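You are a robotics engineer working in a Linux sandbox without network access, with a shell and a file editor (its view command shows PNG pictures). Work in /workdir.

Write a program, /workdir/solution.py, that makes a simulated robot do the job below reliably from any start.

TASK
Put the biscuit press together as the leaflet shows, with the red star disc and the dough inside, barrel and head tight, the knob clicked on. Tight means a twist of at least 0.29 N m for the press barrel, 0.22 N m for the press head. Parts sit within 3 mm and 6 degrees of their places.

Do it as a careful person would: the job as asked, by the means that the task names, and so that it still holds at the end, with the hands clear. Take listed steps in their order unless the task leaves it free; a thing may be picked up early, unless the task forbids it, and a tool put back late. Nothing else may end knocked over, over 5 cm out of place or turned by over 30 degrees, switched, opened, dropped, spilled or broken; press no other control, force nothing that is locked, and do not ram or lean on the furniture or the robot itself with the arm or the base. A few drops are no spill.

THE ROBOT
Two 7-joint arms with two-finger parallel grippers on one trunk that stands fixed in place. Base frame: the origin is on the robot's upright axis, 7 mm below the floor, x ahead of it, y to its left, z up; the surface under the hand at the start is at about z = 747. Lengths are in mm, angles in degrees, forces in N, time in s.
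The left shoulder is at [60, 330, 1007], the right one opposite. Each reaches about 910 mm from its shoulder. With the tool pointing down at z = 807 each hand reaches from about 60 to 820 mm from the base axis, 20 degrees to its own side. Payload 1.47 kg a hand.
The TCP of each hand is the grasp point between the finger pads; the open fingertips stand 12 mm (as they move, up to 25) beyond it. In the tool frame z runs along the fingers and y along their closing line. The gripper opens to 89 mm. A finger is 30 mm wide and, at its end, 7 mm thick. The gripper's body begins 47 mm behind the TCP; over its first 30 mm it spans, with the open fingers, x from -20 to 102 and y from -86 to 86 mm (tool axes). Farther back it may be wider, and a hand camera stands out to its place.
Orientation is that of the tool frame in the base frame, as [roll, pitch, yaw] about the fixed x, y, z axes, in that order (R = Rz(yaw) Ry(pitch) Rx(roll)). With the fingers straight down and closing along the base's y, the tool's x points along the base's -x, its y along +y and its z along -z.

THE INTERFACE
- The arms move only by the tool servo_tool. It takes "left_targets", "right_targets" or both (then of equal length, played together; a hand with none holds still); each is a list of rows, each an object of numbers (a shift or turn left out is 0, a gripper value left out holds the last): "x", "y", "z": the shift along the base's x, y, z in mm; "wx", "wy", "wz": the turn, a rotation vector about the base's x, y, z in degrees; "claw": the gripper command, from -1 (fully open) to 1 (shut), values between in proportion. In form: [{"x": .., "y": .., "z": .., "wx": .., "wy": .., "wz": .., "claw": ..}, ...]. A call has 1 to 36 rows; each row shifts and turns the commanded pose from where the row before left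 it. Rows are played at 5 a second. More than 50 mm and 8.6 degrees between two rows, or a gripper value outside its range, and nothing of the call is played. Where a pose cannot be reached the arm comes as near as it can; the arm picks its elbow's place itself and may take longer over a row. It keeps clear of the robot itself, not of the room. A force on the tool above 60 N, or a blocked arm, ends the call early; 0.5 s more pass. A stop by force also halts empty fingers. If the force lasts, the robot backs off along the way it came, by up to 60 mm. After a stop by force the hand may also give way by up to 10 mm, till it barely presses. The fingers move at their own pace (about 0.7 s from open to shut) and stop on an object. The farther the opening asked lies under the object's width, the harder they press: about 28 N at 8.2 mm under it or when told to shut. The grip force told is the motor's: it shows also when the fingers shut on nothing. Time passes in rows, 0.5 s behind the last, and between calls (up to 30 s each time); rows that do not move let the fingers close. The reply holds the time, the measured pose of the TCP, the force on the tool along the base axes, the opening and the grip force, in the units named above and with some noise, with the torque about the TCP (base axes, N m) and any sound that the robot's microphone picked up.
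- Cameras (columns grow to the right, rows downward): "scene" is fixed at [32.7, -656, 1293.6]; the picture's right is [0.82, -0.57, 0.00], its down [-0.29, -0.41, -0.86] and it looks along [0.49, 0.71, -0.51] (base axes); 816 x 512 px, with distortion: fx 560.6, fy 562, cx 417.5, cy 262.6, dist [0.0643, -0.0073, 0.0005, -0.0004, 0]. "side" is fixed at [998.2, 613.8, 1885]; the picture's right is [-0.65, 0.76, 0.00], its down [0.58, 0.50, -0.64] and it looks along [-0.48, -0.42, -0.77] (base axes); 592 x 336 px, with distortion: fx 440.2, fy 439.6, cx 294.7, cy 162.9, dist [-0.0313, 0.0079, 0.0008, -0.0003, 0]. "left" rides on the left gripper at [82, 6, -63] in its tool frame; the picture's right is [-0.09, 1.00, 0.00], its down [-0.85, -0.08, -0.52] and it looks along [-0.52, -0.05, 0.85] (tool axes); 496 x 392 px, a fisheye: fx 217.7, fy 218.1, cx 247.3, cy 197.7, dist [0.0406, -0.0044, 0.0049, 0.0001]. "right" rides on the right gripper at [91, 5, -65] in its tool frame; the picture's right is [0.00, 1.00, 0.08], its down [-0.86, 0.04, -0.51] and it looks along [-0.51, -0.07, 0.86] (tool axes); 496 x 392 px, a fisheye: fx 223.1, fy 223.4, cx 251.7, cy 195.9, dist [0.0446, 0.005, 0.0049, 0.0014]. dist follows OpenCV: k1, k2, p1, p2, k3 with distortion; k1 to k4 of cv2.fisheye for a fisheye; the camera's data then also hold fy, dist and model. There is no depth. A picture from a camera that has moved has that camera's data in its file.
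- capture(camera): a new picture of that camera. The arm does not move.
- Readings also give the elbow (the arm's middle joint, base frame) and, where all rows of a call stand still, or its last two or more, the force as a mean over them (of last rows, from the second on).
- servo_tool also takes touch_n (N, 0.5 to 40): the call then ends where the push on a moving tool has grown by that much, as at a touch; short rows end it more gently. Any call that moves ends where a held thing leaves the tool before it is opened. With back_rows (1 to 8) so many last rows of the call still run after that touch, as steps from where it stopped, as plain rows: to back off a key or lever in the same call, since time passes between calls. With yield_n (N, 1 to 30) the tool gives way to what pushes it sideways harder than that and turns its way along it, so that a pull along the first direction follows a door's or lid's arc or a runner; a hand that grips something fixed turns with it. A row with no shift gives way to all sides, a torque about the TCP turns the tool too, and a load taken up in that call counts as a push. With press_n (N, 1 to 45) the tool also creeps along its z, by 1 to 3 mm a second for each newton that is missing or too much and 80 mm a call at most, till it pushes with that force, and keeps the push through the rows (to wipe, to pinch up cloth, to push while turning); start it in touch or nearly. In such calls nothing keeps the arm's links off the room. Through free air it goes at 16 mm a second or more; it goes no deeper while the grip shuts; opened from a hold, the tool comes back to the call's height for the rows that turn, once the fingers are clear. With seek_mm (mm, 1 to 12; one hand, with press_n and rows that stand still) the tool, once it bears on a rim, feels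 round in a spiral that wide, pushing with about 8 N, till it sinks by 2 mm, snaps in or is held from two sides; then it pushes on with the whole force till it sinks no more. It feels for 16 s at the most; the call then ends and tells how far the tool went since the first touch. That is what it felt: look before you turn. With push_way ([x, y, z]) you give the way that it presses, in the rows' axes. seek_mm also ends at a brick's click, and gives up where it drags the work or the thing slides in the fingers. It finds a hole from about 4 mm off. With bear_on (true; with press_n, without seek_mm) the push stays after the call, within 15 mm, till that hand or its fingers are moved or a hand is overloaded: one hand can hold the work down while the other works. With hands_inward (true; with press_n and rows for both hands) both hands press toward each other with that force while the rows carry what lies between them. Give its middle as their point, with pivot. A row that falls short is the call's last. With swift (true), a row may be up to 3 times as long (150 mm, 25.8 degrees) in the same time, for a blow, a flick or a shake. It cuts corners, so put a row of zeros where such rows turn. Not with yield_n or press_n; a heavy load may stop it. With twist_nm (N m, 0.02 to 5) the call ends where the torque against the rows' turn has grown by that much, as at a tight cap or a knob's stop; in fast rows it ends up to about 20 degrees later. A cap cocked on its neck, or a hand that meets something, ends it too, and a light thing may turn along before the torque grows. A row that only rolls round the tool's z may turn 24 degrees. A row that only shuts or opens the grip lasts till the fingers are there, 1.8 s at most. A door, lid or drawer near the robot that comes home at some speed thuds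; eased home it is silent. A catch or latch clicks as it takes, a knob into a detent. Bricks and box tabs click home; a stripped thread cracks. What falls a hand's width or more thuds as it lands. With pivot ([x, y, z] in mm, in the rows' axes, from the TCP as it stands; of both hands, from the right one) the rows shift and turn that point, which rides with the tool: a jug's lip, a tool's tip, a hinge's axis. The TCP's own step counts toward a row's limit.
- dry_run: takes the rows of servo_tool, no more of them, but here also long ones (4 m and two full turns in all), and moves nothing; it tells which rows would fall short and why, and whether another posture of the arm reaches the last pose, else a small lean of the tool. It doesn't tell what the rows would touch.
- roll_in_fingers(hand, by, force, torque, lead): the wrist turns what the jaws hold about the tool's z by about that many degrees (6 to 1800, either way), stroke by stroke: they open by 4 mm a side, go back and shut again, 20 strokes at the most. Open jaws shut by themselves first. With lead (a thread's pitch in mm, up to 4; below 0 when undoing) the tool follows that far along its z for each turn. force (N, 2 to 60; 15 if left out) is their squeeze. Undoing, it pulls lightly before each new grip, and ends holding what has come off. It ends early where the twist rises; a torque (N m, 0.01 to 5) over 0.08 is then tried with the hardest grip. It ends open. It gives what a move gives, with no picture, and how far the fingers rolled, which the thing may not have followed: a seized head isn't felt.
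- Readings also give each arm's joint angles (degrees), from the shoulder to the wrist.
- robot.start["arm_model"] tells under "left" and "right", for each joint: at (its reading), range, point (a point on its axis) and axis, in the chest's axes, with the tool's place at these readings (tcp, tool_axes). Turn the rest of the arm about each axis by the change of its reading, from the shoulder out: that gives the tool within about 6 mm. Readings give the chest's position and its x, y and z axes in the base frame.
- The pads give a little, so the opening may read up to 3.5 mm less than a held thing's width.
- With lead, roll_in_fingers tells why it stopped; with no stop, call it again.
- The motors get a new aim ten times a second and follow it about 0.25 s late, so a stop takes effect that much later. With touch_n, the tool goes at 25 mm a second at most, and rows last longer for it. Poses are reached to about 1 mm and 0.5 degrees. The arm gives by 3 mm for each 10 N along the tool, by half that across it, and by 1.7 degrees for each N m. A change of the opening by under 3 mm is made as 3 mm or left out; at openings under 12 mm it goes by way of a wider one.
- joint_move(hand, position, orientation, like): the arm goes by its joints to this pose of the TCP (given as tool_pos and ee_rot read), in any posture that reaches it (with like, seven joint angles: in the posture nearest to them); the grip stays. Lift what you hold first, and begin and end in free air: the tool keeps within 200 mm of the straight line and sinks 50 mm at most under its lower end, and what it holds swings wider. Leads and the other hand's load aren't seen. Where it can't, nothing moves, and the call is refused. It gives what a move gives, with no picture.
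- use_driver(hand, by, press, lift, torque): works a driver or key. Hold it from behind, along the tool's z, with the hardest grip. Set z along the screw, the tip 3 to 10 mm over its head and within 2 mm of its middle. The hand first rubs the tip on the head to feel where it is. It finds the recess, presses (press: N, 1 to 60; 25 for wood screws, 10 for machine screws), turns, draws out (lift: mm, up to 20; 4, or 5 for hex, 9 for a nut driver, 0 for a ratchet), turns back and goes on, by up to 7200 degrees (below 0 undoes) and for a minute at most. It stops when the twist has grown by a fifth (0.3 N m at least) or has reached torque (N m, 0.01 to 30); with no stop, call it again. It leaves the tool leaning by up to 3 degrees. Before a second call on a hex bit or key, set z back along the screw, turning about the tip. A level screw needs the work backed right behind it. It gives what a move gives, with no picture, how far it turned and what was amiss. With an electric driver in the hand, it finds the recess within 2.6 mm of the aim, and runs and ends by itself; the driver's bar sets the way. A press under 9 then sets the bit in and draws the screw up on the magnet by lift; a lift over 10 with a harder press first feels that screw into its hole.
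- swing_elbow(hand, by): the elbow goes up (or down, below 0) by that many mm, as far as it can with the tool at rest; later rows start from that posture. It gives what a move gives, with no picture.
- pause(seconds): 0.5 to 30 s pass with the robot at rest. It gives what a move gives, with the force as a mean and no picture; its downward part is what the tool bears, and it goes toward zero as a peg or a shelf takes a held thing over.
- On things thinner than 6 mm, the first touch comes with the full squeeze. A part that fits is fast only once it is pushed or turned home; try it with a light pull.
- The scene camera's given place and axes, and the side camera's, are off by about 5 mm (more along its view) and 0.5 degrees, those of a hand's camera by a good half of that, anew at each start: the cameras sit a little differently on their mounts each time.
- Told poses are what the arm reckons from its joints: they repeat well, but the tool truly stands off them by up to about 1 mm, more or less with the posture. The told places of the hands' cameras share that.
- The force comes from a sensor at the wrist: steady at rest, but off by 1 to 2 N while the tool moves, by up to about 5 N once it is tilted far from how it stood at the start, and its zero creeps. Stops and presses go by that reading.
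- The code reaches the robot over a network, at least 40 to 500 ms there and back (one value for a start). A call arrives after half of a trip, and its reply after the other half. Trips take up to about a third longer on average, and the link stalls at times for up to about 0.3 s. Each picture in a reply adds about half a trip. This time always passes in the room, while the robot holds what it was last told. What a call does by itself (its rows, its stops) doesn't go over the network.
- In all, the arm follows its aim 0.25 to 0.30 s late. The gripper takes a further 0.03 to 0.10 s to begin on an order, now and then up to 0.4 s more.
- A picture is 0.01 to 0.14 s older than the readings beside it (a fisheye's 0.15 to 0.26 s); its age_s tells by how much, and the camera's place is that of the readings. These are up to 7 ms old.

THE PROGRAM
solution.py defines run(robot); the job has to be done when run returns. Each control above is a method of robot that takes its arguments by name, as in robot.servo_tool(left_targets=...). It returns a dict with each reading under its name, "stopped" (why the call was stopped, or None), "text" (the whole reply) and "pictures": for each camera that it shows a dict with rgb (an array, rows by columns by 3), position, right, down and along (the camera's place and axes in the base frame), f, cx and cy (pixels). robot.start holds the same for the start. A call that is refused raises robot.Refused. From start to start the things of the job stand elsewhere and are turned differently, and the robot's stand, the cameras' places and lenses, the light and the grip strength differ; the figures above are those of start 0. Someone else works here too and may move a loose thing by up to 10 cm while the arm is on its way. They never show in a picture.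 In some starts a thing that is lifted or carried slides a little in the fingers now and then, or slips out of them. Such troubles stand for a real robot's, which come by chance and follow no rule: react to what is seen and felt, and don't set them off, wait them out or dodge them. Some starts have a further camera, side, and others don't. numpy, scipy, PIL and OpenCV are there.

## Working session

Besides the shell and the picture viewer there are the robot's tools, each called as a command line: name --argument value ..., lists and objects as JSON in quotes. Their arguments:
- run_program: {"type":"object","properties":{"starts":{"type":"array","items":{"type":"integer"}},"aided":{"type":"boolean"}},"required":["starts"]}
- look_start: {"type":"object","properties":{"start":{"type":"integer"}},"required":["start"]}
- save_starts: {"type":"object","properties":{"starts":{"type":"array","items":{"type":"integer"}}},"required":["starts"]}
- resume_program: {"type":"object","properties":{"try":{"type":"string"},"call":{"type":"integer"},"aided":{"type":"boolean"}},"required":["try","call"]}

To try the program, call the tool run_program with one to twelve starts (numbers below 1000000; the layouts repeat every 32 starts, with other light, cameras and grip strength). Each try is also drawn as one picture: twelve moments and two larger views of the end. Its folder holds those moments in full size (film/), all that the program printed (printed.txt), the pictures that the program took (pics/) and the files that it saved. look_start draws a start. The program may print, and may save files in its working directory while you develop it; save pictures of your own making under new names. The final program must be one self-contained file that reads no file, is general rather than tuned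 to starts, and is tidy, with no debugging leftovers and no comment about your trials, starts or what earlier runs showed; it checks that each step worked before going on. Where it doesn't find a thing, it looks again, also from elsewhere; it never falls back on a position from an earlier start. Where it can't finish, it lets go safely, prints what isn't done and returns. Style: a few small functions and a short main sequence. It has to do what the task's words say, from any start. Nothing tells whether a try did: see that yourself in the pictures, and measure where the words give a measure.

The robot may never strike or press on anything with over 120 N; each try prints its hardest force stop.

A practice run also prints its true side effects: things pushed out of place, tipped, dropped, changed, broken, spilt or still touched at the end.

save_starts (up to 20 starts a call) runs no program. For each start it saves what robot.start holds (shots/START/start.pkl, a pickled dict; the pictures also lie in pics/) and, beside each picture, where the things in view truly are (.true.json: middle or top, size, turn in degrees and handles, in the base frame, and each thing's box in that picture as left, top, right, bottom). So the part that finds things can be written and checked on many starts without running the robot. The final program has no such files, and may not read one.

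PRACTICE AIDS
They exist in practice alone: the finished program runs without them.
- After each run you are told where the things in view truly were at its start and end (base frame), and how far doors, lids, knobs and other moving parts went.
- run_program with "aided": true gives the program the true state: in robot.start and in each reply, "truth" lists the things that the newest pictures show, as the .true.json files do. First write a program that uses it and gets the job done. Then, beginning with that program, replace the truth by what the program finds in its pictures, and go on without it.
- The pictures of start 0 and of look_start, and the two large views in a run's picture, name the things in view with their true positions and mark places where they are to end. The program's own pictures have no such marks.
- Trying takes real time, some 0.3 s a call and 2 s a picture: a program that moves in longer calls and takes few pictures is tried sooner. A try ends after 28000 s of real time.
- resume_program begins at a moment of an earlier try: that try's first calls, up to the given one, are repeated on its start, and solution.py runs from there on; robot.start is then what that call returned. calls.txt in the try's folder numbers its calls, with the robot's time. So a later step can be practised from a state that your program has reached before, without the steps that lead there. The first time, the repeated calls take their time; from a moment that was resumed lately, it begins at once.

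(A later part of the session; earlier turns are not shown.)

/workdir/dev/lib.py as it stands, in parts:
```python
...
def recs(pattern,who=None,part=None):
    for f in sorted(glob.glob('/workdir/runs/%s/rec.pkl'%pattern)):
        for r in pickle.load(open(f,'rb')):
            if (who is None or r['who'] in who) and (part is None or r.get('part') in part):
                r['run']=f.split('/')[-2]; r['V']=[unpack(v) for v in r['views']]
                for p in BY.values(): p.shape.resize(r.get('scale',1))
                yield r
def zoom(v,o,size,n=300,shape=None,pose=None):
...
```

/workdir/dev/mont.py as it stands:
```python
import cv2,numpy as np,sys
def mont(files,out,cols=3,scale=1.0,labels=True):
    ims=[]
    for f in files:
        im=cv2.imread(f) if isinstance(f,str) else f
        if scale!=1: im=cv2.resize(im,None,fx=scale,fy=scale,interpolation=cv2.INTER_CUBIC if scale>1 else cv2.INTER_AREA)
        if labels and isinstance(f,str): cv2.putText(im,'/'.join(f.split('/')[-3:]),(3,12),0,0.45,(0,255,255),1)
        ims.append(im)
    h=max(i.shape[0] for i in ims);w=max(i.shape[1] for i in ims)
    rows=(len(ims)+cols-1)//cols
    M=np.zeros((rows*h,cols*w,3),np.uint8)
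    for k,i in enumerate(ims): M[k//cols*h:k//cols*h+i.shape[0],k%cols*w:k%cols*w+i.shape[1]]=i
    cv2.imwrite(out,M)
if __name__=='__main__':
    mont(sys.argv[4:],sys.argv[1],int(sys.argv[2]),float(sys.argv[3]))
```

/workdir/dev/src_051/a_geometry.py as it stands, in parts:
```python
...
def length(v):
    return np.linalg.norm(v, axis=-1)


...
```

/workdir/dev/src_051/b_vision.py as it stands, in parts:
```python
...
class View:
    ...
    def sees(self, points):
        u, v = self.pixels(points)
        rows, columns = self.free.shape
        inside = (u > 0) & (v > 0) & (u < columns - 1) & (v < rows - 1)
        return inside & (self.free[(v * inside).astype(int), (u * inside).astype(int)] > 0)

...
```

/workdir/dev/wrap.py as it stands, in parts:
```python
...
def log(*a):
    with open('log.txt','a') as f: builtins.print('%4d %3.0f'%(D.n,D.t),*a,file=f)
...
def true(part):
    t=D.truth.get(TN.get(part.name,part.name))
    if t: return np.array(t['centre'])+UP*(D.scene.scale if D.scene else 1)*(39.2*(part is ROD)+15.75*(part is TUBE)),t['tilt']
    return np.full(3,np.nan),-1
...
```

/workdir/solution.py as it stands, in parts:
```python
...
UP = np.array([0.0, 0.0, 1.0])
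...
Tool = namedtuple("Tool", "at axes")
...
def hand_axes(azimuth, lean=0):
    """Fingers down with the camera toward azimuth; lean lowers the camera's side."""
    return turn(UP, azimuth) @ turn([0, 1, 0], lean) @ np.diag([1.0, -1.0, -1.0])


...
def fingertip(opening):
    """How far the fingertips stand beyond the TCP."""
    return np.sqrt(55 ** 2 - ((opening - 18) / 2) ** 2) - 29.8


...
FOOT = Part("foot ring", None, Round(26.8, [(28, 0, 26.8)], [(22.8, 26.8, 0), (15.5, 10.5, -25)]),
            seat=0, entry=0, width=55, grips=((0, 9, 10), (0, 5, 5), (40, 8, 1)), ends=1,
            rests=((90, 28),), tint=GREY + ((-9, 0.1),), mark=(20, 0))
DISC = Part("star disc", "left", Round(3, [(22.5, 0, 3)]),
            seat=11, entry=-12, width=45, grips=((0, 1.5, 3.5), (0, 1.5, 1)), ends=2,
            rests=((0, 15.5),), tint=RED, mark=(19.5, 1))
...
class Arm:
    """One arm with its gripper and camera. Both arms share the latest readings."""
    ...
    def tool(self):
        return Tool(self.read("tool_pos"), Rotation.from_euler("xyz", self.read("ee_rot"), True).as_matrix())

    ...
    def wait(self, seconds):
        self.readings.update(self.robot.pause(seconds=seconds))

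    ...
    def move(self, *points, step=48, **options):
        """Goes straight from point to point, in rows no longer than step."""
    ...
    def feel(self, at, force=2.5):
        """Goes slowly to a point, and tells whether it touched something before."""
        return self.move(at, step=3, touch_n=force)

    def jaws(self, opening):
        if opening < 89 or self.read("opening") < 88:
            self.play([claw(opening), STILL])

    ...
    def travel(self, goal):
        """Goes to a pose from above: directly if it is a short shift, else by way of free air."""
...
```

View /workdir/v/s.png

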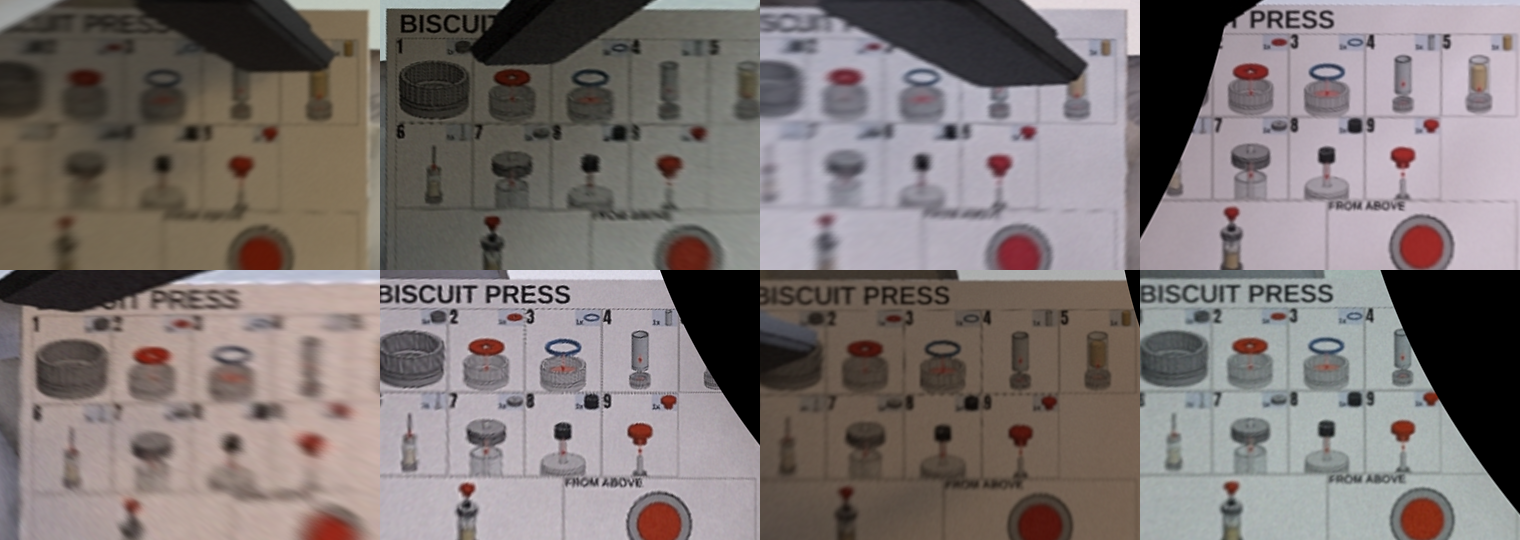

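run_program --starts '[67,87,94,80,90,91,95,79,93,66]' --aided true

```text
start 67: the program ran to its end; ended at 1374 s after 792 calls; force stops 0; side effects: none; picture: runs/052_start67/film.png
truly, at the start (base frame, mm): press foot ring middle [677.0, 10.0, 747.0], turned 2.0 degrees; star disc middle [517.0, 354.0, 764.0], turned -124.0 degrees; sealing ring middle [571.0, 278.0, 763.0], turned -111.0 degrees; dough log middle [572.0, 372.0, 775.0], turned 15.0 degrees; plunger middle [788.0, -188.0, 746.0], turned 47.0 degrees; stop collar middle [433.0, -298.0, 741.0], turned -68.0 degrees; press barrel middle [719.0, 429.0, 756.0], turned -41.0 degrees; press head middle [578.0, -294.0, 742.0], turned -42.0 degrees; plunger knob middle [512.0, -170.0, 762.0], turned -100.0 degrees; diamond disc middle [491.0, 299.0, 764.0], turned -111.0 degrees; plunger stand middle [576.0, -158.0, 746.0], turned -91.0 degrees; disc stand middle [594.0, 322.0, 749.0], turned -111.0 degrees; flower disc middle [534.0, 409.0, 764.0], turned -111.0 degrees
truly, at the end (base frame, mm): press foot ring middle [530.0, -9.0, 747.0], turned 7.0 degrees; star disc middle [531.0, -10.0, 747.0], turned -106.0 degrees; sealing ring middle [529.0, -9.0, 750.0], turned -105.0 degrees; dough log middle [529.0, -9.0, 773.0], turned 20.0 degrees; plunger middle [531.0, -9.0, 848.0], turned -87.0 degrees; stop collar middle [531.0, -10.0, 862.0], turned -87.0 degrees; press barrel middle [530.0, -9.0, 800.0], turned 130.0 degrees; press head middle [530.0, -9.0, 846.0], turned 7.0 degrees; plunger knob middle [531.0, -9.0, 900.0], turned -100.0 degrees; diamond disc middle [491.0, 299.0, 764.0], turned -111.0 degrees; flower disc middle [534.0, 409.0, 764.0],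 turned -111.0 degrees; disc stand middle [594.0, 322.0, 749.0], turned -111.0 degrees; plunger stand middle [576.0, -158.0, 746.0], turned -91.0 degrees
set the barrel on: its other end has to go down
The barrel took a twist of 0.59 N m.
put the plunger in: it was laid down to be taken by its top
set the head on: it was not where it had been
set the head on: it was not where it had been
The head took a twist of 0.51 N m.
The press is put together.

start 87: the program ran to its end; ended at 1240 s after 750 calls; force stops 0; side effects: none; picture: runs/052_start87/film.png
truly, at the start (base frame, mm): press foot ring middle [443.0, -198.0, 762.0], turned 174.0 degrees; star disc middle [408.0, 221.0, 778.0], turned -96.0 degrees; sealing ring middle [485.0, 179.0, 777.0], turned -83.0 degrees; dough log middle [673.0, 200.0, 765.0], turned 95.0 degrees; plunger middle [628.0, -354.0, 801.0], turned -28.0 degrees; stop collar middle [452.0, -341.0, 772.0], turned -112.0 degrees; press barrel middle [570.0, 304.0, 786.0], turned -17.0 degrees; press head middle [564.0, -530.0, 771.0], turned 74.0 degrees; plunger knob middle [328.0, -273.0, 762.0], turned -134.0 degrees; diamond disc middle [413.0, 162.0, 778.0], turned -85.0 degrees; plunger stand middle [454.0, -419.0, 761.0], turned -109.0 degrees; flower disc middle [404.0, 278.0, 778.0], turned -85.0 degrees; disc stand middle [492.0, 226.0, 762.0], turned -85.0 degrees
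truly, at the end (base frame, mm): press foot ring middle [431.0, -11.0, 762.0], turned 178.0 degrees; star disc middle [431.0, -11.0, 761.0], turned -110.0 degrees; sealing ring middle [431.0, -12.0, 765.0], turned -73.0 degrees; dough log middle [431.0, -12.0, 790.0], turned 107.0 degrees; plunger middle [431.0, -10.0, 870.0], turned -20.0 degrees; stop collar middle [431.0, -10.0, 886.0], turned -122.0 degrees; press barrel middle [431.0, -11.0, 819.0], turned -22.0 degrees; press head middle [431.0, -11.0, 869.0], turned -105.0 degrees; plunger knob middle [431.0, -10.0, 927.0], turned -165.0 degrees; flower disc middle [404.0, 278.0, 778.0], turned -86.0 degrees; plunger stand middle [454.0, -419.0, 761.0], turned -109.0 degrees; diamond disc middle [413.0, 162.0, 778.0], turned -86.0 degrees; disc stand middle [492.0, 227.0, 762.0], turned -86.0 degrees
set the barrel on: its other end has to go down
set the barrel on: it was laid down to be taken by its top
The barrel took a twist of 0.72 N m.
The head took a twist of 0.41 N m.
The press is put together.

start 94: the program ran to its end; ended at 1258 s after 774 calls; force stops 0; side effects: none; picture: runs/052_start94/film.png
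truly, at the start (base frame, mm): press foot ring middle [540.0, -4.0, 763.0], turned -14.0 degrees; star disc middle [418.0, 272.0, 779.0], turned 96.0 degrees; sealing ring middle [511.0, 248.0, 777.0], turned 88.0 degrees; dough log middle [524.0, 152.0, 766.0], turned 12.0 degrees; plunger middle [559.0, -411.0, 800.0], turned -110.0 degrees; stop collar middle [602.0, -232.0, 772.0], turned 61.0 degrees; press barrel middle [484.0, 346.0, 787.0], turned -171.0 degrees; press head middle [672.0, -296.0, 773.0], turned -15.0 degrees; plunger knob middle [487.0, -271.0, 778.0], turned 53.0 degrees; diamond disc middle [434.0, 217.0, 779.0], turned -78.0 degrees; disc stand middle [507.0, 291.0, 763.0], turned -78.0 degrees; flower disc middle [410.0, 329.0, 779.0], turned -78.0 degrees; plunger stand middle [571.0, -251.0, 762.0], turned -71.0 degrees
truly, at the end (base frame, mm): press foot ring middle [545.0, -13.0, 763.0], turned -36.0 degrees; star disc middle [545.0, -13.0, 762.0], turned 44.0 degrees; sealing ring middle [545.0, -13.0, 765.0], turned 47.0 degrees; dough log middle [545.0, -14.0, 790.0], turned 72.0 degrees; plunger middle [545.0, -14.0, 867.0], turned -118.0 degrees; stop collar middle [546.0, -14.0, 882.0], turned 74.0 degrees; press barrel middle [545.0, -13.0, 818.0], turned 2.0 degrees; press head middle [545.0, -13.0, 866.0], turned -82.0 degrees; plunger knob middle [545.0, -14.0, 922.0], turned 53.0 degrees; flower disc middle [410.0, 329.0, 779.0], turned -78.0 degrees; diamond disc middle [434.0, 217.0, 779.0], turned -78.0 degrees; disc stand middle [507.0, 291.0, 763.0], turned -78.0 degrees; plunger stand middle [571.0, -251.0, 762.0], turned -71.0 degrees
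The barrel took a twist of 0.48 N m.
the dough: it slipped from the fingers
put the dough in: it was not in its place
The head took a twist of 0.42 N m.
the collar: it slipped from the fingers
put the collar on: it was not in its place
The press is put together.

start 80: the program ran to its end; ended at 1115 s after 711 calls; force stops 0; side effects: none; picture: runs/052_start80/film.png
truly, at the start (base frame, mm): press foot ring middle [661.0, -105.0, 760.0], turned 41.0 degrees; star disc middle [511.0, 109.0, 778.0], turned -70.0 degrees; sealing ring middle [606.0, 98.0, 776.0], turned 116.0 degrees; dough log middle [676.0, 322.0, 773.0], turned -48.0 degrees; plunger middle [414.0, -403.0, 814.0], turned 84.0 degrees; stop collar middle [522.0, -302.0, 755.0], turned 90.0 degrees; press barrel middle [739.0, 224.0, 778.0], turned 70.0 degrees; press head middle [683.0, -349.0, 765.0], turned -164.0 degrees; plunger knob middle [523.0, -416.0, 776.0], turned 4.0 degrees; plunger stand middle [542.0, -424.0, 759.0], turned -102.0 degrees; flower disc middle [492.0, 161.0, 778.0], turned -67.0 degrees; diamond disc middle [535.0, 58.0, 778.0], turned -67.0 degrees; disc stand middle [592.0, 142.0, 762.0], turned -67.0 degrees
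truly, at the end (base frame, mm): press foot ring middle [510.0, -65.0, 760.0], turned 41.0 degrees; star disc middle [509.0, -64.0, 760.0], turned -87.0 degrees; sealing ring middle [510.0, -64.0, 763.0], turned 105.0 degrees; dough log middle [511.0, -64.0, 788.0], turned -5.0 degrees; plunger middle [511.0, -65.0, 866.0], turned 84.0 degrees; stop collar middle [510.0, -65.0, 881.0], turned 120.0 degrees; press barrel middle [510.0, -65.0, 816.0], turned 141.0 degrees; press head middle [510.0, -65.0, 864.0], turned -49.0 degrees; plunger knob middle [511.0, -65.0, 921.0], turned 5.0 degrees; plunger stand middle [542.0, -424.0, 759.0], turned -102.0 degrees; flower disc middle [492.0, 161.0, 778.0], turned -67.0 degrees
stand the foot ring up: it was not in its place
The barrel took a twist of 0.45 N m.
The head took a twist of 0.36 N m.
The press is put together.

start 90: the program ran to its end; ended at 1151 s after 704 calls; force stops 0; side effects: none; picture: runs/052_start90/film.png
truly, at the start (base frame, mm): press foot ring middle [564.0, 66.0, 744.0], turned 150.0 degrees; star disc middle [372.0, 352.0, 760.0], turned 106.0 degrees; sealing ring middle [450.0, 314.0, 759.0], turned -122.0 degrees; dough log middle [661.0, 370.0, 757.0], turned 110.0 degrees; plunger middle [416.0, -124.0, 797.0], turned -24.0 degrees; stop collar middle [524.0, -162.0, 754.0], turned -141.0 degrees; press barrel middle [694.0, 310.0, 753.0], turned -142.0 degrees; press head middle [593.0, -297.0, 749.0], turned 5.0 degrees; plunger knob middle [639.0, -230.0, 760.0], turned -145.0 degrees; diamond disc middle [372.0, 295.0, 760.0], turned -85.0 degrees; plunger stand middle [522.0, -180.0, 743.0], turned -95.0 degrees; disc stand middle [451.0, 358.0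, 745.0], turned -85.0 degrees; flower disc middle [362.0, 406.0, 760.0], turned -85.0 degrees
truly, at the end (base frame, mm): press foot ring middle [428.0, 4.0, 744.0], turned 143.0 degrees; star disc middle [428.0, 4.0, 744.0], turned 85.0 degrees; sealing ring middle [427.0, 4.0, 747.0], turned -161.0 degrees; dough log middle [428.0, 4.0, 772.0], turned 106.0 degrees; plunger middle [428.0, 5.0, 849.0], turned -24.0 degrees; stop collar middle [428.0, 4.0, 864.0], turned -138.0 degrees; press barrel middle [428.0, 4.0, 799.0], turned -96.0 degrees; press head middle [428.0, 4.0, 847.0], turned 5.0 degrees; plunger knob middle [428.0, 5.0, 903.0], turned -144.0 degrees; flower disc middle [362.0, 406.0, 760.0], turned -85.0 degrees; diamond disc middle [372.0, 295.0, 760.0], turned -85.0 degrees; disc stand middle [451.0, 358.0, 745.0], turned -85.0 degrees; plunger stand middle [522.0, -180.0, 743.0], turned -95.0 degrees
The barrel took a twist of 0.45 N m.
The head took a twist of 0.41 N m.
set the knob on: it was not where it had been
The press is put together.

start 91: the program ran to its end; ended at 1115 s after 725 calls; force stops 0; side effects: none; picture: runs/052_start91/film.png
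truly, at the start (base frame, mm): press foot ring middle [488.0, -50.0, 759.0], turned 119.0 degrees; star disc middle [466.0, 276.0, 776.0], turned -111.0 degrees; sealing ring middle [523.0, 203.0, 774.0], turned 79.0 degrees; dough log middle [646.0, 238.0, 786.0], turned 100.0 degrees; plunger middle [485.0, -286.0, 795.0], turned 47.0 degrees; stop collar middle [329.0, -331.0, 753.0], turned -42.0 degrees; press barrel middle [649.0, 110.0, 778.0], turned 17.0 degrees; press head middle [500.0, -533.0, 769.0], turned -127.0 degrees; plunger knob middle [330.0, -269.0, 759.0], turned 156.0 degrees; diamond disc middle [442.0, 226.0, 776.0], turned -112.0 degrees; plunger stand middle [467.0, -464.0, 758.0], turned -103.0 degrees; disc stand middle [543.0, 248.0, 760.0], turned -112.0 degrees; flower disc middle [485.0, 334.0, 776.0], turned -112.0 degrees; biscuit press leaflet middle [799.0, -260.0, 879.0], turned -104.0 degrees
truly, at the end (base frame, mm): press foot ring middle [487.0, -61.0, 759.0], turned 120.0 degrees; star disc middle [486.0, -61.0, 758.0], turned -116.0 degrees; sealing ring middle [487.0, -62.0, 762.0], turned 79.0 degrees; dough log middle [486.0, -61.0, 785.0], turned 109.0 degrees; plunger middle [488.0, -62.0, 860.0], turned 42.0 degrees; stop collar middle [488.0, -62.0, 874.0], turned -112.0 degrees; press barrel middle [487.0, -61.0, 812.0], turned 157.0 degrees; press head middle [487.0, -61.0, 858.0], turned -27.0 degrees; plunger knob middle [488.0, -62.0, 912.0], turned 159.0 degrees; flower disc middle [485.0, 334.0, 776.0], turned -112.0 degrees; diamond disc middle [442.0, 226.0, 776.0], turned -112.0 degrees; plunger stand middle [467.0, -464.0, 758.0], turned -103.0 degrees; disc stand middle [543.0, 248.0, 760.0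], turned -112.0 degrees
set the barrel on: its other end has to go down
The barrel took a twist of 0.44 N m.
The head took a twist of 0.39 N m.
hold the rod: the hand met something on its way
set the knob on: it was not where it had been
The press is put together.

start 95: the program ran to its end; ended at 1292 s after 796 calls; force stops 0; side effects: none; picture: runs/052_start95/film.png
truly, at the start (base frame, mm): press foot ring middle [417.0, 287.0, 757.0], turned 9.0 degrees; star disc middle [280.0, 460.0, 775.0], turned 102.0 degrees; sealing ring middle [356.0, 413.0, 773.0], turned 70.0 degrees; dough log middle [338.0, 496.0, 786.0], turned -80.0 degrees; plunger middle [453.0, -124.0, 810.0], turned -175.0 degrees; stop collar middle [302.0, -271.0, 767.0], turned -179.0 degrees; press barrel middle [540.0, 473.0, 774.0], turned -58.0 degrees; press head middle [546.0, -293.0, 764.0], turned 167.0 degrees; plunger knob middle [346.0, -45.0, 758.0], turned -85.0 degrees; disc stand middle [367.0, 459.0, 759.0], turned -91.0 degrees; flower disc middle [281.0, 516.0, 775.0], turned -91.0 degrees; diamond disc middle [278.0, 404.0, 775.0], turned -91.0 degrees; biscuit press leaflet middle [702.0, 37.0, 877.0], turned -84.0 degrees; plunger stand middle [430.0, -211.0, 756.0], turned -90.0 degrees
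truly, at the end (base frame, mm): press foot ring middle [442.0, -3.0, 757.0], turned 7.0 degrees; star disc middle [442.0, -3.0, 757.0], turned 94.0 degrees; sealing ring middle [442.0, -3.0, 760.0], turned 56.0 degrees; dough log middle [443.0, -2.0, 784.0], turned -83.0 degrees; plunger middle [443.0, -2.0, 861.0], turned -179.0 degrees; stop collar middle [443.0, -2.0, 875.0], turned -117.0 degrees; press barrel middle [442.0, -3.0, 812.0], turned 46.0 degrees; press head middle [442.0, -3.0, 859.0], turned 136.0 degrees; plunger knob middle [443.0, -2.0, 915.0], turned -39.0 degrees; diamond disc middle [278.0, 404.0, 775.0], turned -91.0 degrees; disc stand middle [367.0, 459.0, 759.0], turned -91.0 degrees; flower disc middle [281.0, 516.0, 775.0], turned -91.0 degrees; plunger stand middle [430.0, -211.0, 756.0], turned -90.0 degrees
set the barrel on: its other end has to go down
the barrel: it slipped from the fingers
set the barrel on: it was not in its place
set the barrel on: its other end has to go down
The barrel took a twist of 0.58 N m.
The head took a twist of 0.36 N m.
The press is put together.

start 79: the program ran to its end; ended at 1249 s after 822 calls; force stops 0; side effects: none; picture: runs/052_start79/film.png
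truly, at the start (base frame, mm): press foot ring middle [604.0, 54.0, 753.0], turned 41.0 degrees; star disc middle [354.0, 466.0, 768.0], turned -74.0 degrees; sealing ring middle [435.0, 409.0, 767.0], turned 85.0 degrees; dough log middle [318.0, 424.0, 780.0], turned 108.0 degrees; plunger middle [488.0, -24.0, 790.0], turned 1.0 degrees; stop collar middle [581.0, -85.0, 762.0], turned -172.0 degrees; press barrel middle [422.0, 327.0, 769.0], turned -171.0 degrees; press head middle [614.0, -194.0, 763.0], turned -100.0 degrees; plunger knob middle [419.0, -224.0, 768.0], turned 128.0 degrees; diamond disc middle [355.0, 407.0, 768.0], turned -94.0 degrees; disc stand middle [446.0, 460.0, 753.0], turned -94.0 degrees; flower disc middle [363.0, 525.0, 768.0], turned -94.0 degrees; biscuit press leaflet middle [764.0, 300.0, 872.0], turned -89.0 degrees; plunger stand middle [502.0, -143.0, 752.0], turned -87.0 degrees
truly, at the end (base frame, mm): press foot ring middle [430.0, 29.0, 753.0], turned 31.0 degrees; star disc middle [430.0, 28.0, 752.0], turned -60.0 degrees; sealing ring middle [430.0, 28.0, 755.0], turned 53.0 degrees; dough log middle [431.0, 28.0, 780.0], turned 105.0 degrees; plunger middle [430.0, 29.0, 856.0], turned 0.0 degrees; stop collar middle [430.0, 28.0, 871.0], turned -173.0 degrees; press barrel middle [430.0, 29.0, 807.0], turned -99.0 degrees; press head middle [430.0, 29.0, 855.0], turned 151.0 degrees; plunger knob middle [430.0, 29.0, 910.0], turned 128.0 degrees; diamond disc middle [355.0, 407.0, 768.0], turned -94.0 degrees; flower disc middle [363.0, 525.0, 768.0], turned -94.0 degrees; disc stand middle [446.0, 460.0, 753.0], turned -94.0 degrees; plunger stand middle [502.0, -143.0, 752.0], turned -87.0 degrees
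the barrel: it slipped from the fingers
set the barrel on: it was not in its place
set the barrel on: its other end has to go down
The barrel took a twist of 0.45 N m.
the head: it slipped from the fingers
set the head on: it was not in its place
The head took a twist of 0.38 N m.
The press is put together.

start 93: the program ran to its end; ended at 476 s after 260 calls; force stops 1, the hardest at 64 N; side effects: none; picture: runs/052_start93/film.png
truly, at the start (base frame, mm): press foot ring middle [444.0, -143.0, 753.0], turned -59.0 degrees; star disc middle [360.0, 225.0, 770.0], turned 89.0 degrees; sealing ring middle [442.0, 158.0, 769.0], turned 61.0 degrees; dough log middle [436.0, 294.0, 782.0], turned -20.0 degrees; plunger middle [563.0, -218.0, 807.0], turned 107.0 degrees; stop collar middle [633.0, -352.0, 763.0], turned 93.0 degrees; press barrel middle [502.0, 131.0, 778.0], turned 24.0 degrees; press head middle [526.0, -328.0, 764.0], turned 49.0 degrees; plunger knob middle [462.0, -250.0, 769.0], turned -80.0 degrees; plunger stand middle [521.0, -302.0, 752.0], turned -88.0 degrees; diamond disc middle [355.0, 162.0, 770.0], turned -99.0 degrees; disc stand middle [451.0, 207.0, 754.0], turned -99.0 degrees; flower disc middle [374.0, 281.0, 770.0], turned -99.0 degrees; biscuit press leaflet middle [771.0, 36.0, 872.0], turned -81.0 degrees
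truly, at the end (base frame, mm): press foot ring middle [429.0, -9.0, 753.0], turned -53.0 degrees; star disc middle [429.0, -9.0, 766.0], turned 74.0 degrees; sealing ring middle [440.0, 158.0, 769.0], turned 60.0 degrees; dough log middle [436.0, 294.0, 782.0], turned -20.0 degrees; plunger middle [563.0, -218.0, 807.0], turned 107.0 degrees; stop collar middle [633.0, -352.0, 763.0], turned 93.0 degrees; press barrel middle [498.0, 129.0, 778.0], turned -159.0 degrees; press head middle [526.0, -328.0, 764.0], turned 49.0 degrees; plunger knob middle [462.0, -250.0, 769.0], turned -80.0 degrees; flower disc middle [374.0, 281.0, 770.0], turned -99.0 degrees; plunger stand middle [521.0, -302.0, 752.0], turned -88.0 degrees; diamond disc middle [355.0, 162.0, 770.0], turned -99.0 degrees; disc stand middle [451.0, 207.0, 754.0], turned -99.0 degrees
put the star disc in: it was not in its place
put the star disc in: there was no room to take it
put the star disc in: there was no room to take it
put the star disc in: there was no room to take it
put the star disc in: there was no room to take it
put the star disc in: the fingers did not get round it
put the star disc in: the fingers did not get round it
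put the star disc in: the fingers did not get round it
Stopped, as 8 attempts failed. Not done: put the star disc in, put the sealing ring in, set the barrel on, screw the barrel tight, put the dough in, put the plunger in, set the head on, screw the head tight, put the collar on, hold the rod, set the knob on, click the knob on, check the press.

start 66: the program ran to its end; ended at 3117 s after 1759 calls; force stops 0; side effects: none; picture: runs/052_start66/film.png
truly, at the start (base frame, mm): press foot ring middle [482.0, 7.0, 758.0], turned 56.0 degrees; star disc middle [284.0, 335.0, 773.0], turned 63.0 degrees; sealing ring middle [360.0, 285.0, 772.0], turned 103.0 degrees; dough log middle [384.0, 148.0, 771.0], turned -137.0 degrees; plunger middle [547.0, -324.0, 813.0], turned 106.0 degrees; stop collar middle [457.0, -430.0, 752.0], turned -70.0 degrees; press barrel middle [472.0, 402.0, 782.0], turned -158.0 degrees; press head middle [462.0, -307.0, 769.0], turned 132.0 degrees; plunger knob middle [366.0, -206.0, 759.0], turned -39.0 degrees; disc stand middle [366.0, 328.0, 758.0], turned -95.0 degrees; diamond disc middle [278.0, 278.0, 773.0], turned -95.0 degrees; biscuit press leaflet middle [702.0, -42.0, 877.0], turned -94.0 degrees; flower disc middle [288.0, 392.0, 773.0], turned -95.0 degrees; plunger stand middle [418.0, -323.0, 757.0], turned -71.0 degrees
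truly, at the end (base frame, mm): press foot ring middle [465.0, -4.0, 758.0], turned 54.0 degrees; star disc middle [464.0, -5.0, 758.0], turned 62.0 degrees; sealing ring middle [464.0, -4.0, 761.0], turned 85.0 degrees; dough log middle [464.0, -4.0, 786.0], turned -109.0 degrees; plunger middle [465.0, -3.0, 866.0], turned 39.0 degrees; stop collar middle [457.0, -430.0, 752.0], turned -70.0 degrees; press barrel middle [465.0, -4.0, 815.0], turned -167.0 degrees; press head middle [465.0, -3.0, 876.0], turned -39.0 degrees; plunger knob middle [366.0, -206.0, 759.0], turned -39.0 degrees; flower disc middle [288.0, 392.0, 773.0], turned -95.0 degrees; disc stand middle [366.0, 328.0, 758.0], turned -95.0 degrees; plunger stand middle [418.0, -323.0, 757.0], turned -71.0 degrees; diamond disc middle [278.0, 278.0, 773.0], turned -95.0 degrees
the barrel: it slipped from the fingers
set the barrel on: it was not in its place
set the barrel on: its other end has to go down
The barrel took a twist of 0.48 N m.
the head: it slipped from the fingers
set the head on: it was not in its place
set the head on: it was not where it had been
set the head on: it did not go in
screw the head tight: the thread did not take
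screw the head tight: the thread did not take
screw the head tight: the thread did not take
screw the head tight: the thread did not take
screw the head tight: the thread did not take
screw the head tight: the thread did not take
screw the head tight: the thread did not take
screw the head tight: the thread did not take
Stopped, as 8 attempts failed. Not done: screw the head tight, put the collar on, hold the rod, set the knob on, click the knob on, check the press.
```

```bash
cd /workdir; grep -B13 -m1 "disc in: it was not in its" runs/052_start93/log.txt | cut -c1-140; grep -B1 -m1 "passed its limit" runs/052_start93/log.txt | cut -c1-150; echo; grep -B3 "hand met" runs/052_start91/log.txt | cut -c1-260; echo; grep "turn " runs/052_start87/log.txt | head -6 | cut -c1-100; echo; grep -B2 -A32 "head: it slipped" runs/052_start66/log.txt | grep -v "press \|feel" | cut -c1-140
```

```text
  93 190   see pick star disc s 1.01 oc 0.00 d [ 0.1 -0.7 -0.7] err [ 0.7 -0.5 -0.2] tilt 0/0
  93 190   choose plan_grasp cost -0.5 [360.7 224.5 789.8] x [0.3 1.  0. ] z [ 0.  0. -1.] [61.5 45.5] gaps [12.4 19.3 19.5]
  99 199   see pick star disc s 0.93 oc 0.00 d [-0.1 -0.5 -0.4] err [ 0.6 -1.  -0.6] tilt 0/0
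 100 204   feel False  short [-0.2 -0.3  0.5]
 101 206   grip True 45.5 44.9 27.4
 102 208   choose hover cost -0.5 [422.7  -6.4 788. ] x [0.3 1.  0. ] z [ 0.  0. -1.] [57.9] gaps [27.6 30.  30. ]
 108 217   press hover 2 0.58 d [1.1 0.7] err [0.9 0.6]
 111 221   see check_hold star disc s 0.92 oc 0.00 d [ 0.2 -1.7 -0.9] err [ 0.4 -1.6 -1.2] tilt 0/0
 111 221   press hover 1 0.32 d [-0.4 -2. ] err [ 0.5 -1.3]
 112 224   feel True  short [ 0.8 -0.5 23.4] held err [-0.2  0.1 -0.1] 0
 121 237   press is_seated 2 0.36 d [-0.3 -0.7] err [ 0.7 -0.1]
 121 237   colour star disc oc 0.21 [  29.   29. -112.] err [ -4.3   0.9 -11.4] 41
 135 259   SEARCH star disc 4 0.85 [423.4  -6.  762.7] [-4.6  1.  -0.3] tilt 10/41
 135 259 PRINT put the star disc in: it was not in its place
 235 429   feel False  short [0.6 0.1 0.3]
 236 431      servo left [428.8, -8.6, 799.6] F [0.0, -0.3, 0.1] row 2 (left hand): the force on the tool passed its limit at 64 N (the readings are f

 593 932   grip True 8.3 8.4 27.8
 593 932   choose hold_rod cost -1.0 [485.2 -51.9 900.9] x [-0.   0.2 -1. ] z [ 0.2 -1.  -0.2] [30] gaps [30. 30. 30.]
 598 940      servo right [486.9, -61.8, 959.2] F [-0.2, 0.4, 0.0] row 5 (right hand): the held thing left the tool 
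 598 940 PRINT hold the rod: the hand met something on its way

 352 606   turn run_down M [ 14.   2. -26.] F [-0.5 -0.1  0.3] z 878.4 yaws 178.0 163.0 93.0
 355 610   turn tighten M [11.  2. -1.] F [ 0.1 -0.5 -0.1] z 878.4 yaws 177.0 164.0 93.0
 357 613   turn tighten M [ 2. -2. 28.] F [ 0.5 -1.1  0.1] z 878.6 yaws 177.0 163.0 94.0
 358 614   turn tighten M [16.  6. 71.] F [ 0.3 -1.4  0.1] z 878.6 yaws 176.0 163.0 95.0
 579 978   turn run_down M [ 11.  -6. -16.] F [-0.3 -0.6  0.4] z 883.7 yaws 178.0 163.0 287.0
 582 982   turn tighten M [ 6. -5. -1.] F [-0.4 -0.2  0.4] z 883.7 yaws 178.0 162.0 287.0

 477 833   choose hover cost -0.5 [482.5  -2.2 945.2] x [ 0.3 -1.   0. ] z [ 0. -0. -1.] [69.5] gaps [30. 30. 30.]
 478 837      servo right [431.3, -27.4, 969.8] F [-0.6, -0.6, -0.9] row 13 (right hand): the held thing left the tool {'heard': 'thud'}
 479 838 PRINT the head: it slipped from the fingers
 486 847   UNSEEN is_seated head s 0.08 oc 0.00 d [0. 0. 0.] err [105.6 144.  118.7] tilt 0/180
 500 866   SEARCH head 4 0.91 [ 597.8 -154.4  769.2] [216.8 -13.4  16.2] tilt 112/180
 555 954   SEARCH head 20 0.77 [234.9 -98.5 755.5] [-146.1   42.5    2.5] tilt 38/180
 555 954 PRINT set the head on: it was not in its place
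 555 954   choose plan_grasp cost 4.0 [234.9 -98.5 775.9] x [ 1.  0. -0.] z [-0. -0. -1.] [72.7 56.6] gaps [ 8.7 30.  30. ]
 563 975   UNSEEN pick head s 0.21 oc 0.00 d [0. 0. 0.] err [-146.1   42.5    2.5] tilt 38/180
 580 999   SEARCH head 4 0.53 [ 375.3 -136.4  758.7] [-5.7  4.6  5.7] tilt 13/180
 580 999 PRINT set the head on: it was not where it had been
 580 999   choose plan_grasp cost -0.3 [ 377.6 -139.6  775.9] x [ 0.6 -0.8 -0.2] z [-0.1  0.2 -1. ] [72.7 56.6] gaps [ 6.3 12.6 30. ]
 590 1014   see pick head s 0.53 oc 0.00 d [ 5.2 -3.4 -5.8] err [-0.4  1.2 -0. ] tilt 0/180
 590 1014   choose plan_grasp cost 0.5 [ 380.6 -139.8  770.6] x [ 0.3 -1.   0. ] z [ 0.  0. -1.] [72.7 56.6] gaps [ 3.8 24.5 30. ]
 597 1024   see pick head s 0.58 oc 0.00 d [-0.3  1.6 -1. ] err [-0.7  2.8 -1. ] tilt 0/180
 599 1030   grip True 56.6 55.6 27.7
 600 1032   choose hover cost -0.5 [486.4   3.8 946.1] x [ 0.3 -1.   0. ] z [ 0.  0. -1.] [68.6] gaps [30. 30. 30.]
 616 1052   see check_hold head s 0.84 oc 0.00 d [-1.6  3.8 -5. ] err [-1.9  5.2 -4.5] tilt 0/180
```

```bash
cd /workdir/dev && cat > t8.py <<'EOF'
from lib import *
ims=[]
for r in recs('052_start66',['pick','search'],['head']):
    if r['n']==500: ims+=[zoom(r['V'][2],np.array([597.8,-154.4,769.2]),120,250),zoom(r['V'][2],r['true'],90,250)]
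    if r['n']==555: v=min(r['V'],key=lambda v:length(v.eye-[235,-98,755])+1e3*(not v.sees(np.array([[235,-98,755.]]))[0])); ims.append(zoom(v,np.array([235,-98,755.]),120,250))
    if r['n']==590 or r['n']<470: ims+=[zoom(v,r['true'],90,250) for v in r['V'][:2 if r['n']==590 else 1]]
for r in recs('052_start93',['colour','search','stand_foot']):
    if r['n'] in(121,135) or r['who']=='stand_foot': ims+=[zoom(v,r['true'],90,250) for v in r['V'][-2:]]
mont(ims[:12],'../v/s.png',6)
EOF
python3 t8.py
```

```text
(no output)
```

View /workdir/v/s.png

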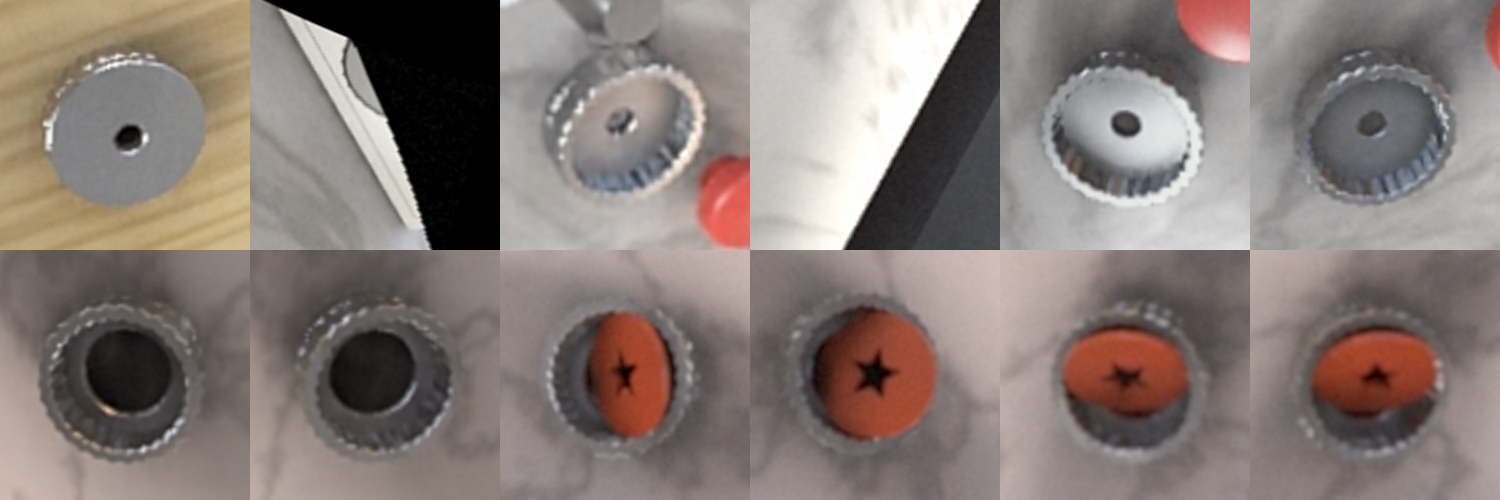

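```bash
cd /workdir && cat > dev/b5.py <<'EOF'
def _run(robot):
    rd=dict(robot.start); arm=Arm(robot,'left',rd); P=np.array([423.7,-7.,740])
    def st(s):
        arm.wait(.5); robot.capture(camera='scene'); robot.capture(camera='left'); log(s,true(DISC)[0]-true(FOOT)[0],true(DISC)[1],true(FOOT))
    st('start'); P=true(FOOT)[0]-UP*13.4
    arm.jaws(0)
    for off,F in ((0,2.5),(0,4),(0,8),(12,4),(20,4)):
        lv=P+[off,0,14+fingertip(0)]
        arm.travel(Tool(lv+UP*50,hand_axes(75)))
        arm.feel(lv-UP*4,F); z=arm.tool.at[2]-lv[2]
        arm.move(lv+UP*50); st('off %d F %.1f z %.1f'%(off,F,z))
        if true(DISC)[1]<4: break
EOF
cat src/*.py dev/wrap.py dev/b5.py > solution.py; head -12 dev/b1.py
```

```text
np.set_printoptions(precision=1,suppress=True,linewidth=250)
def log(*a):
    with open('log.txt','a') as f: print(*a,file=f)
def hook(arm, level, out, T, dip, d, drag, end, wig):
    edge = in_room(level, arm.held).at + out * BARREL.shape.radius - UP * (BARREL.shape.height / 2 - dip)
    hinge = np.cross(UP, out)
    tilted = Tool(edge + turn(hinge, T) @ (level.at - edge) - out * d - UP*dip, turn(hinge, T) @ level.axes)
    arm.move(arm.tool.at + UP * 12)
    arm.follow(Tool(tilted.at + UP * (dip+5), tilted.axes))
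    t=arm.feel(tilted.at)
    rows = rows_for(out * (d+drag), 0 * hinge, 1.5)
```

resume_program --try "052_start93" --call 121 --aided true

```text
start 93: the program ran to its end; ended at 285 s after 32 calls; force stops 0; side effects: none; picture: runs/053_start93/film.png
truly, at the start (base frame, mm): press foot ring middle [444.0, -143.0, 753.0], turned -59.0 degrees; star disc middle [360.0, 225.0, 770.0], turned 89.0 degrees; sealing ring middle [442.0, 158.0, 769.0], turned 61.0 degrees; dough log middle [436.0, 294.0, 782.0], turned -20.0 degrees; plunger middle [563.0, -218.0, 807.0], turned 107.0 degrees; stop collar middle [633.0, -352.0, 763.0], turned 93.0 degrees; press barrel middle [502.0, 131.0, 778.0], turned 24.0 degrees; press head middle [526.0, -328.0, 764.0], turned 49.0 degrees; plunger knob middle [462.0, -250.0, 769.0], turned -80.0 degrees; plunger stand middle [521.0, -302.0, 752.0], turned -88.0 degrees; diamond disc middle [355.0, 162.0, 770.0], turned -99.0 degrees; disc stand middle [451.0, 207.0, 754.0], turned -99.0 degrees; flower disc middle [374.0, 281.0, 770.0], turned -99.0 degrees; biscuit press leaflet middle [771.0, 36.0, 872.0], turned -81.0 degrees
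truly, at the end (base frame, mm): press foot ring middle [428.0, -9.0, 753.0], turned -60.0 degrees; star disc middle [427.0, -8.0, 753.0], turned 88.0 degrees; sealing ring middle [440.0, 158.0, 769.0], turned 60.0 degrees; dough log middle [436.0, 294.0, 782.0], turned -20.0 degrees; plunger middle [563.0, -218.0, 807.0], turned 107.0 degrees; stop collar middle [633.0, -352.0, 763.0], turned 93.0 degrees; press barrel middle [498.0, 129.0, 778.0], turned -159.0 degrees; press head middle [526.0, -328.0, 764.0], turned 49.0 degrees; plunger knob middle [462.0, -250.0, 769.0], turned -80.0 degrees; diamond disc middle [355.0, 162.0, 770.0], turned -99.0 degrees; disc stand middle [451.0, 207.0, 754.0], turned -99.0 degrees; flower disc middle [374.0, 281.0, 770.0], turned -99.0 degrees; plunger stand middle [521.0, -302.0, 752.0], turned -88.0 degrees; biscuit press leaflet middle [771.0, 36.0, 872.0], turned -81.0 degrees
```

```bash
cd /workdir && grep -v feel runs/053_start93/log.txt | cut -c1-300
```

```text
   3 239 start [ 5. -1. 10.] 41 (array([423.,  -6., 753.]), 0)
  10 250 off 0 F 2.5 z 10.7 [ 4. -1. 10.] 41 (array([424.,  -7., 753.]), 0)
  15 258 off 0 F 4.0 z 9.7 [ 4. -1. 10.] 41 (array([425.,  -7., 753.]), 0)
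  20 266 off 0 F 8.0 z 8.8 [ 5. -2. 10.] 41 (array([427.,  -8., 753.]), 0)
  26 275 off 12 F 4.0 z 16.8 [ 4. -1. 10.] 39 (array([428.,  -9., 753.]), 0)
  32 284 off 20 F 4.0 z 18.8 [-1.  1.  0.] 0 (array([428.,  -9., 753.]), 0)
  32 284 END real 37
```

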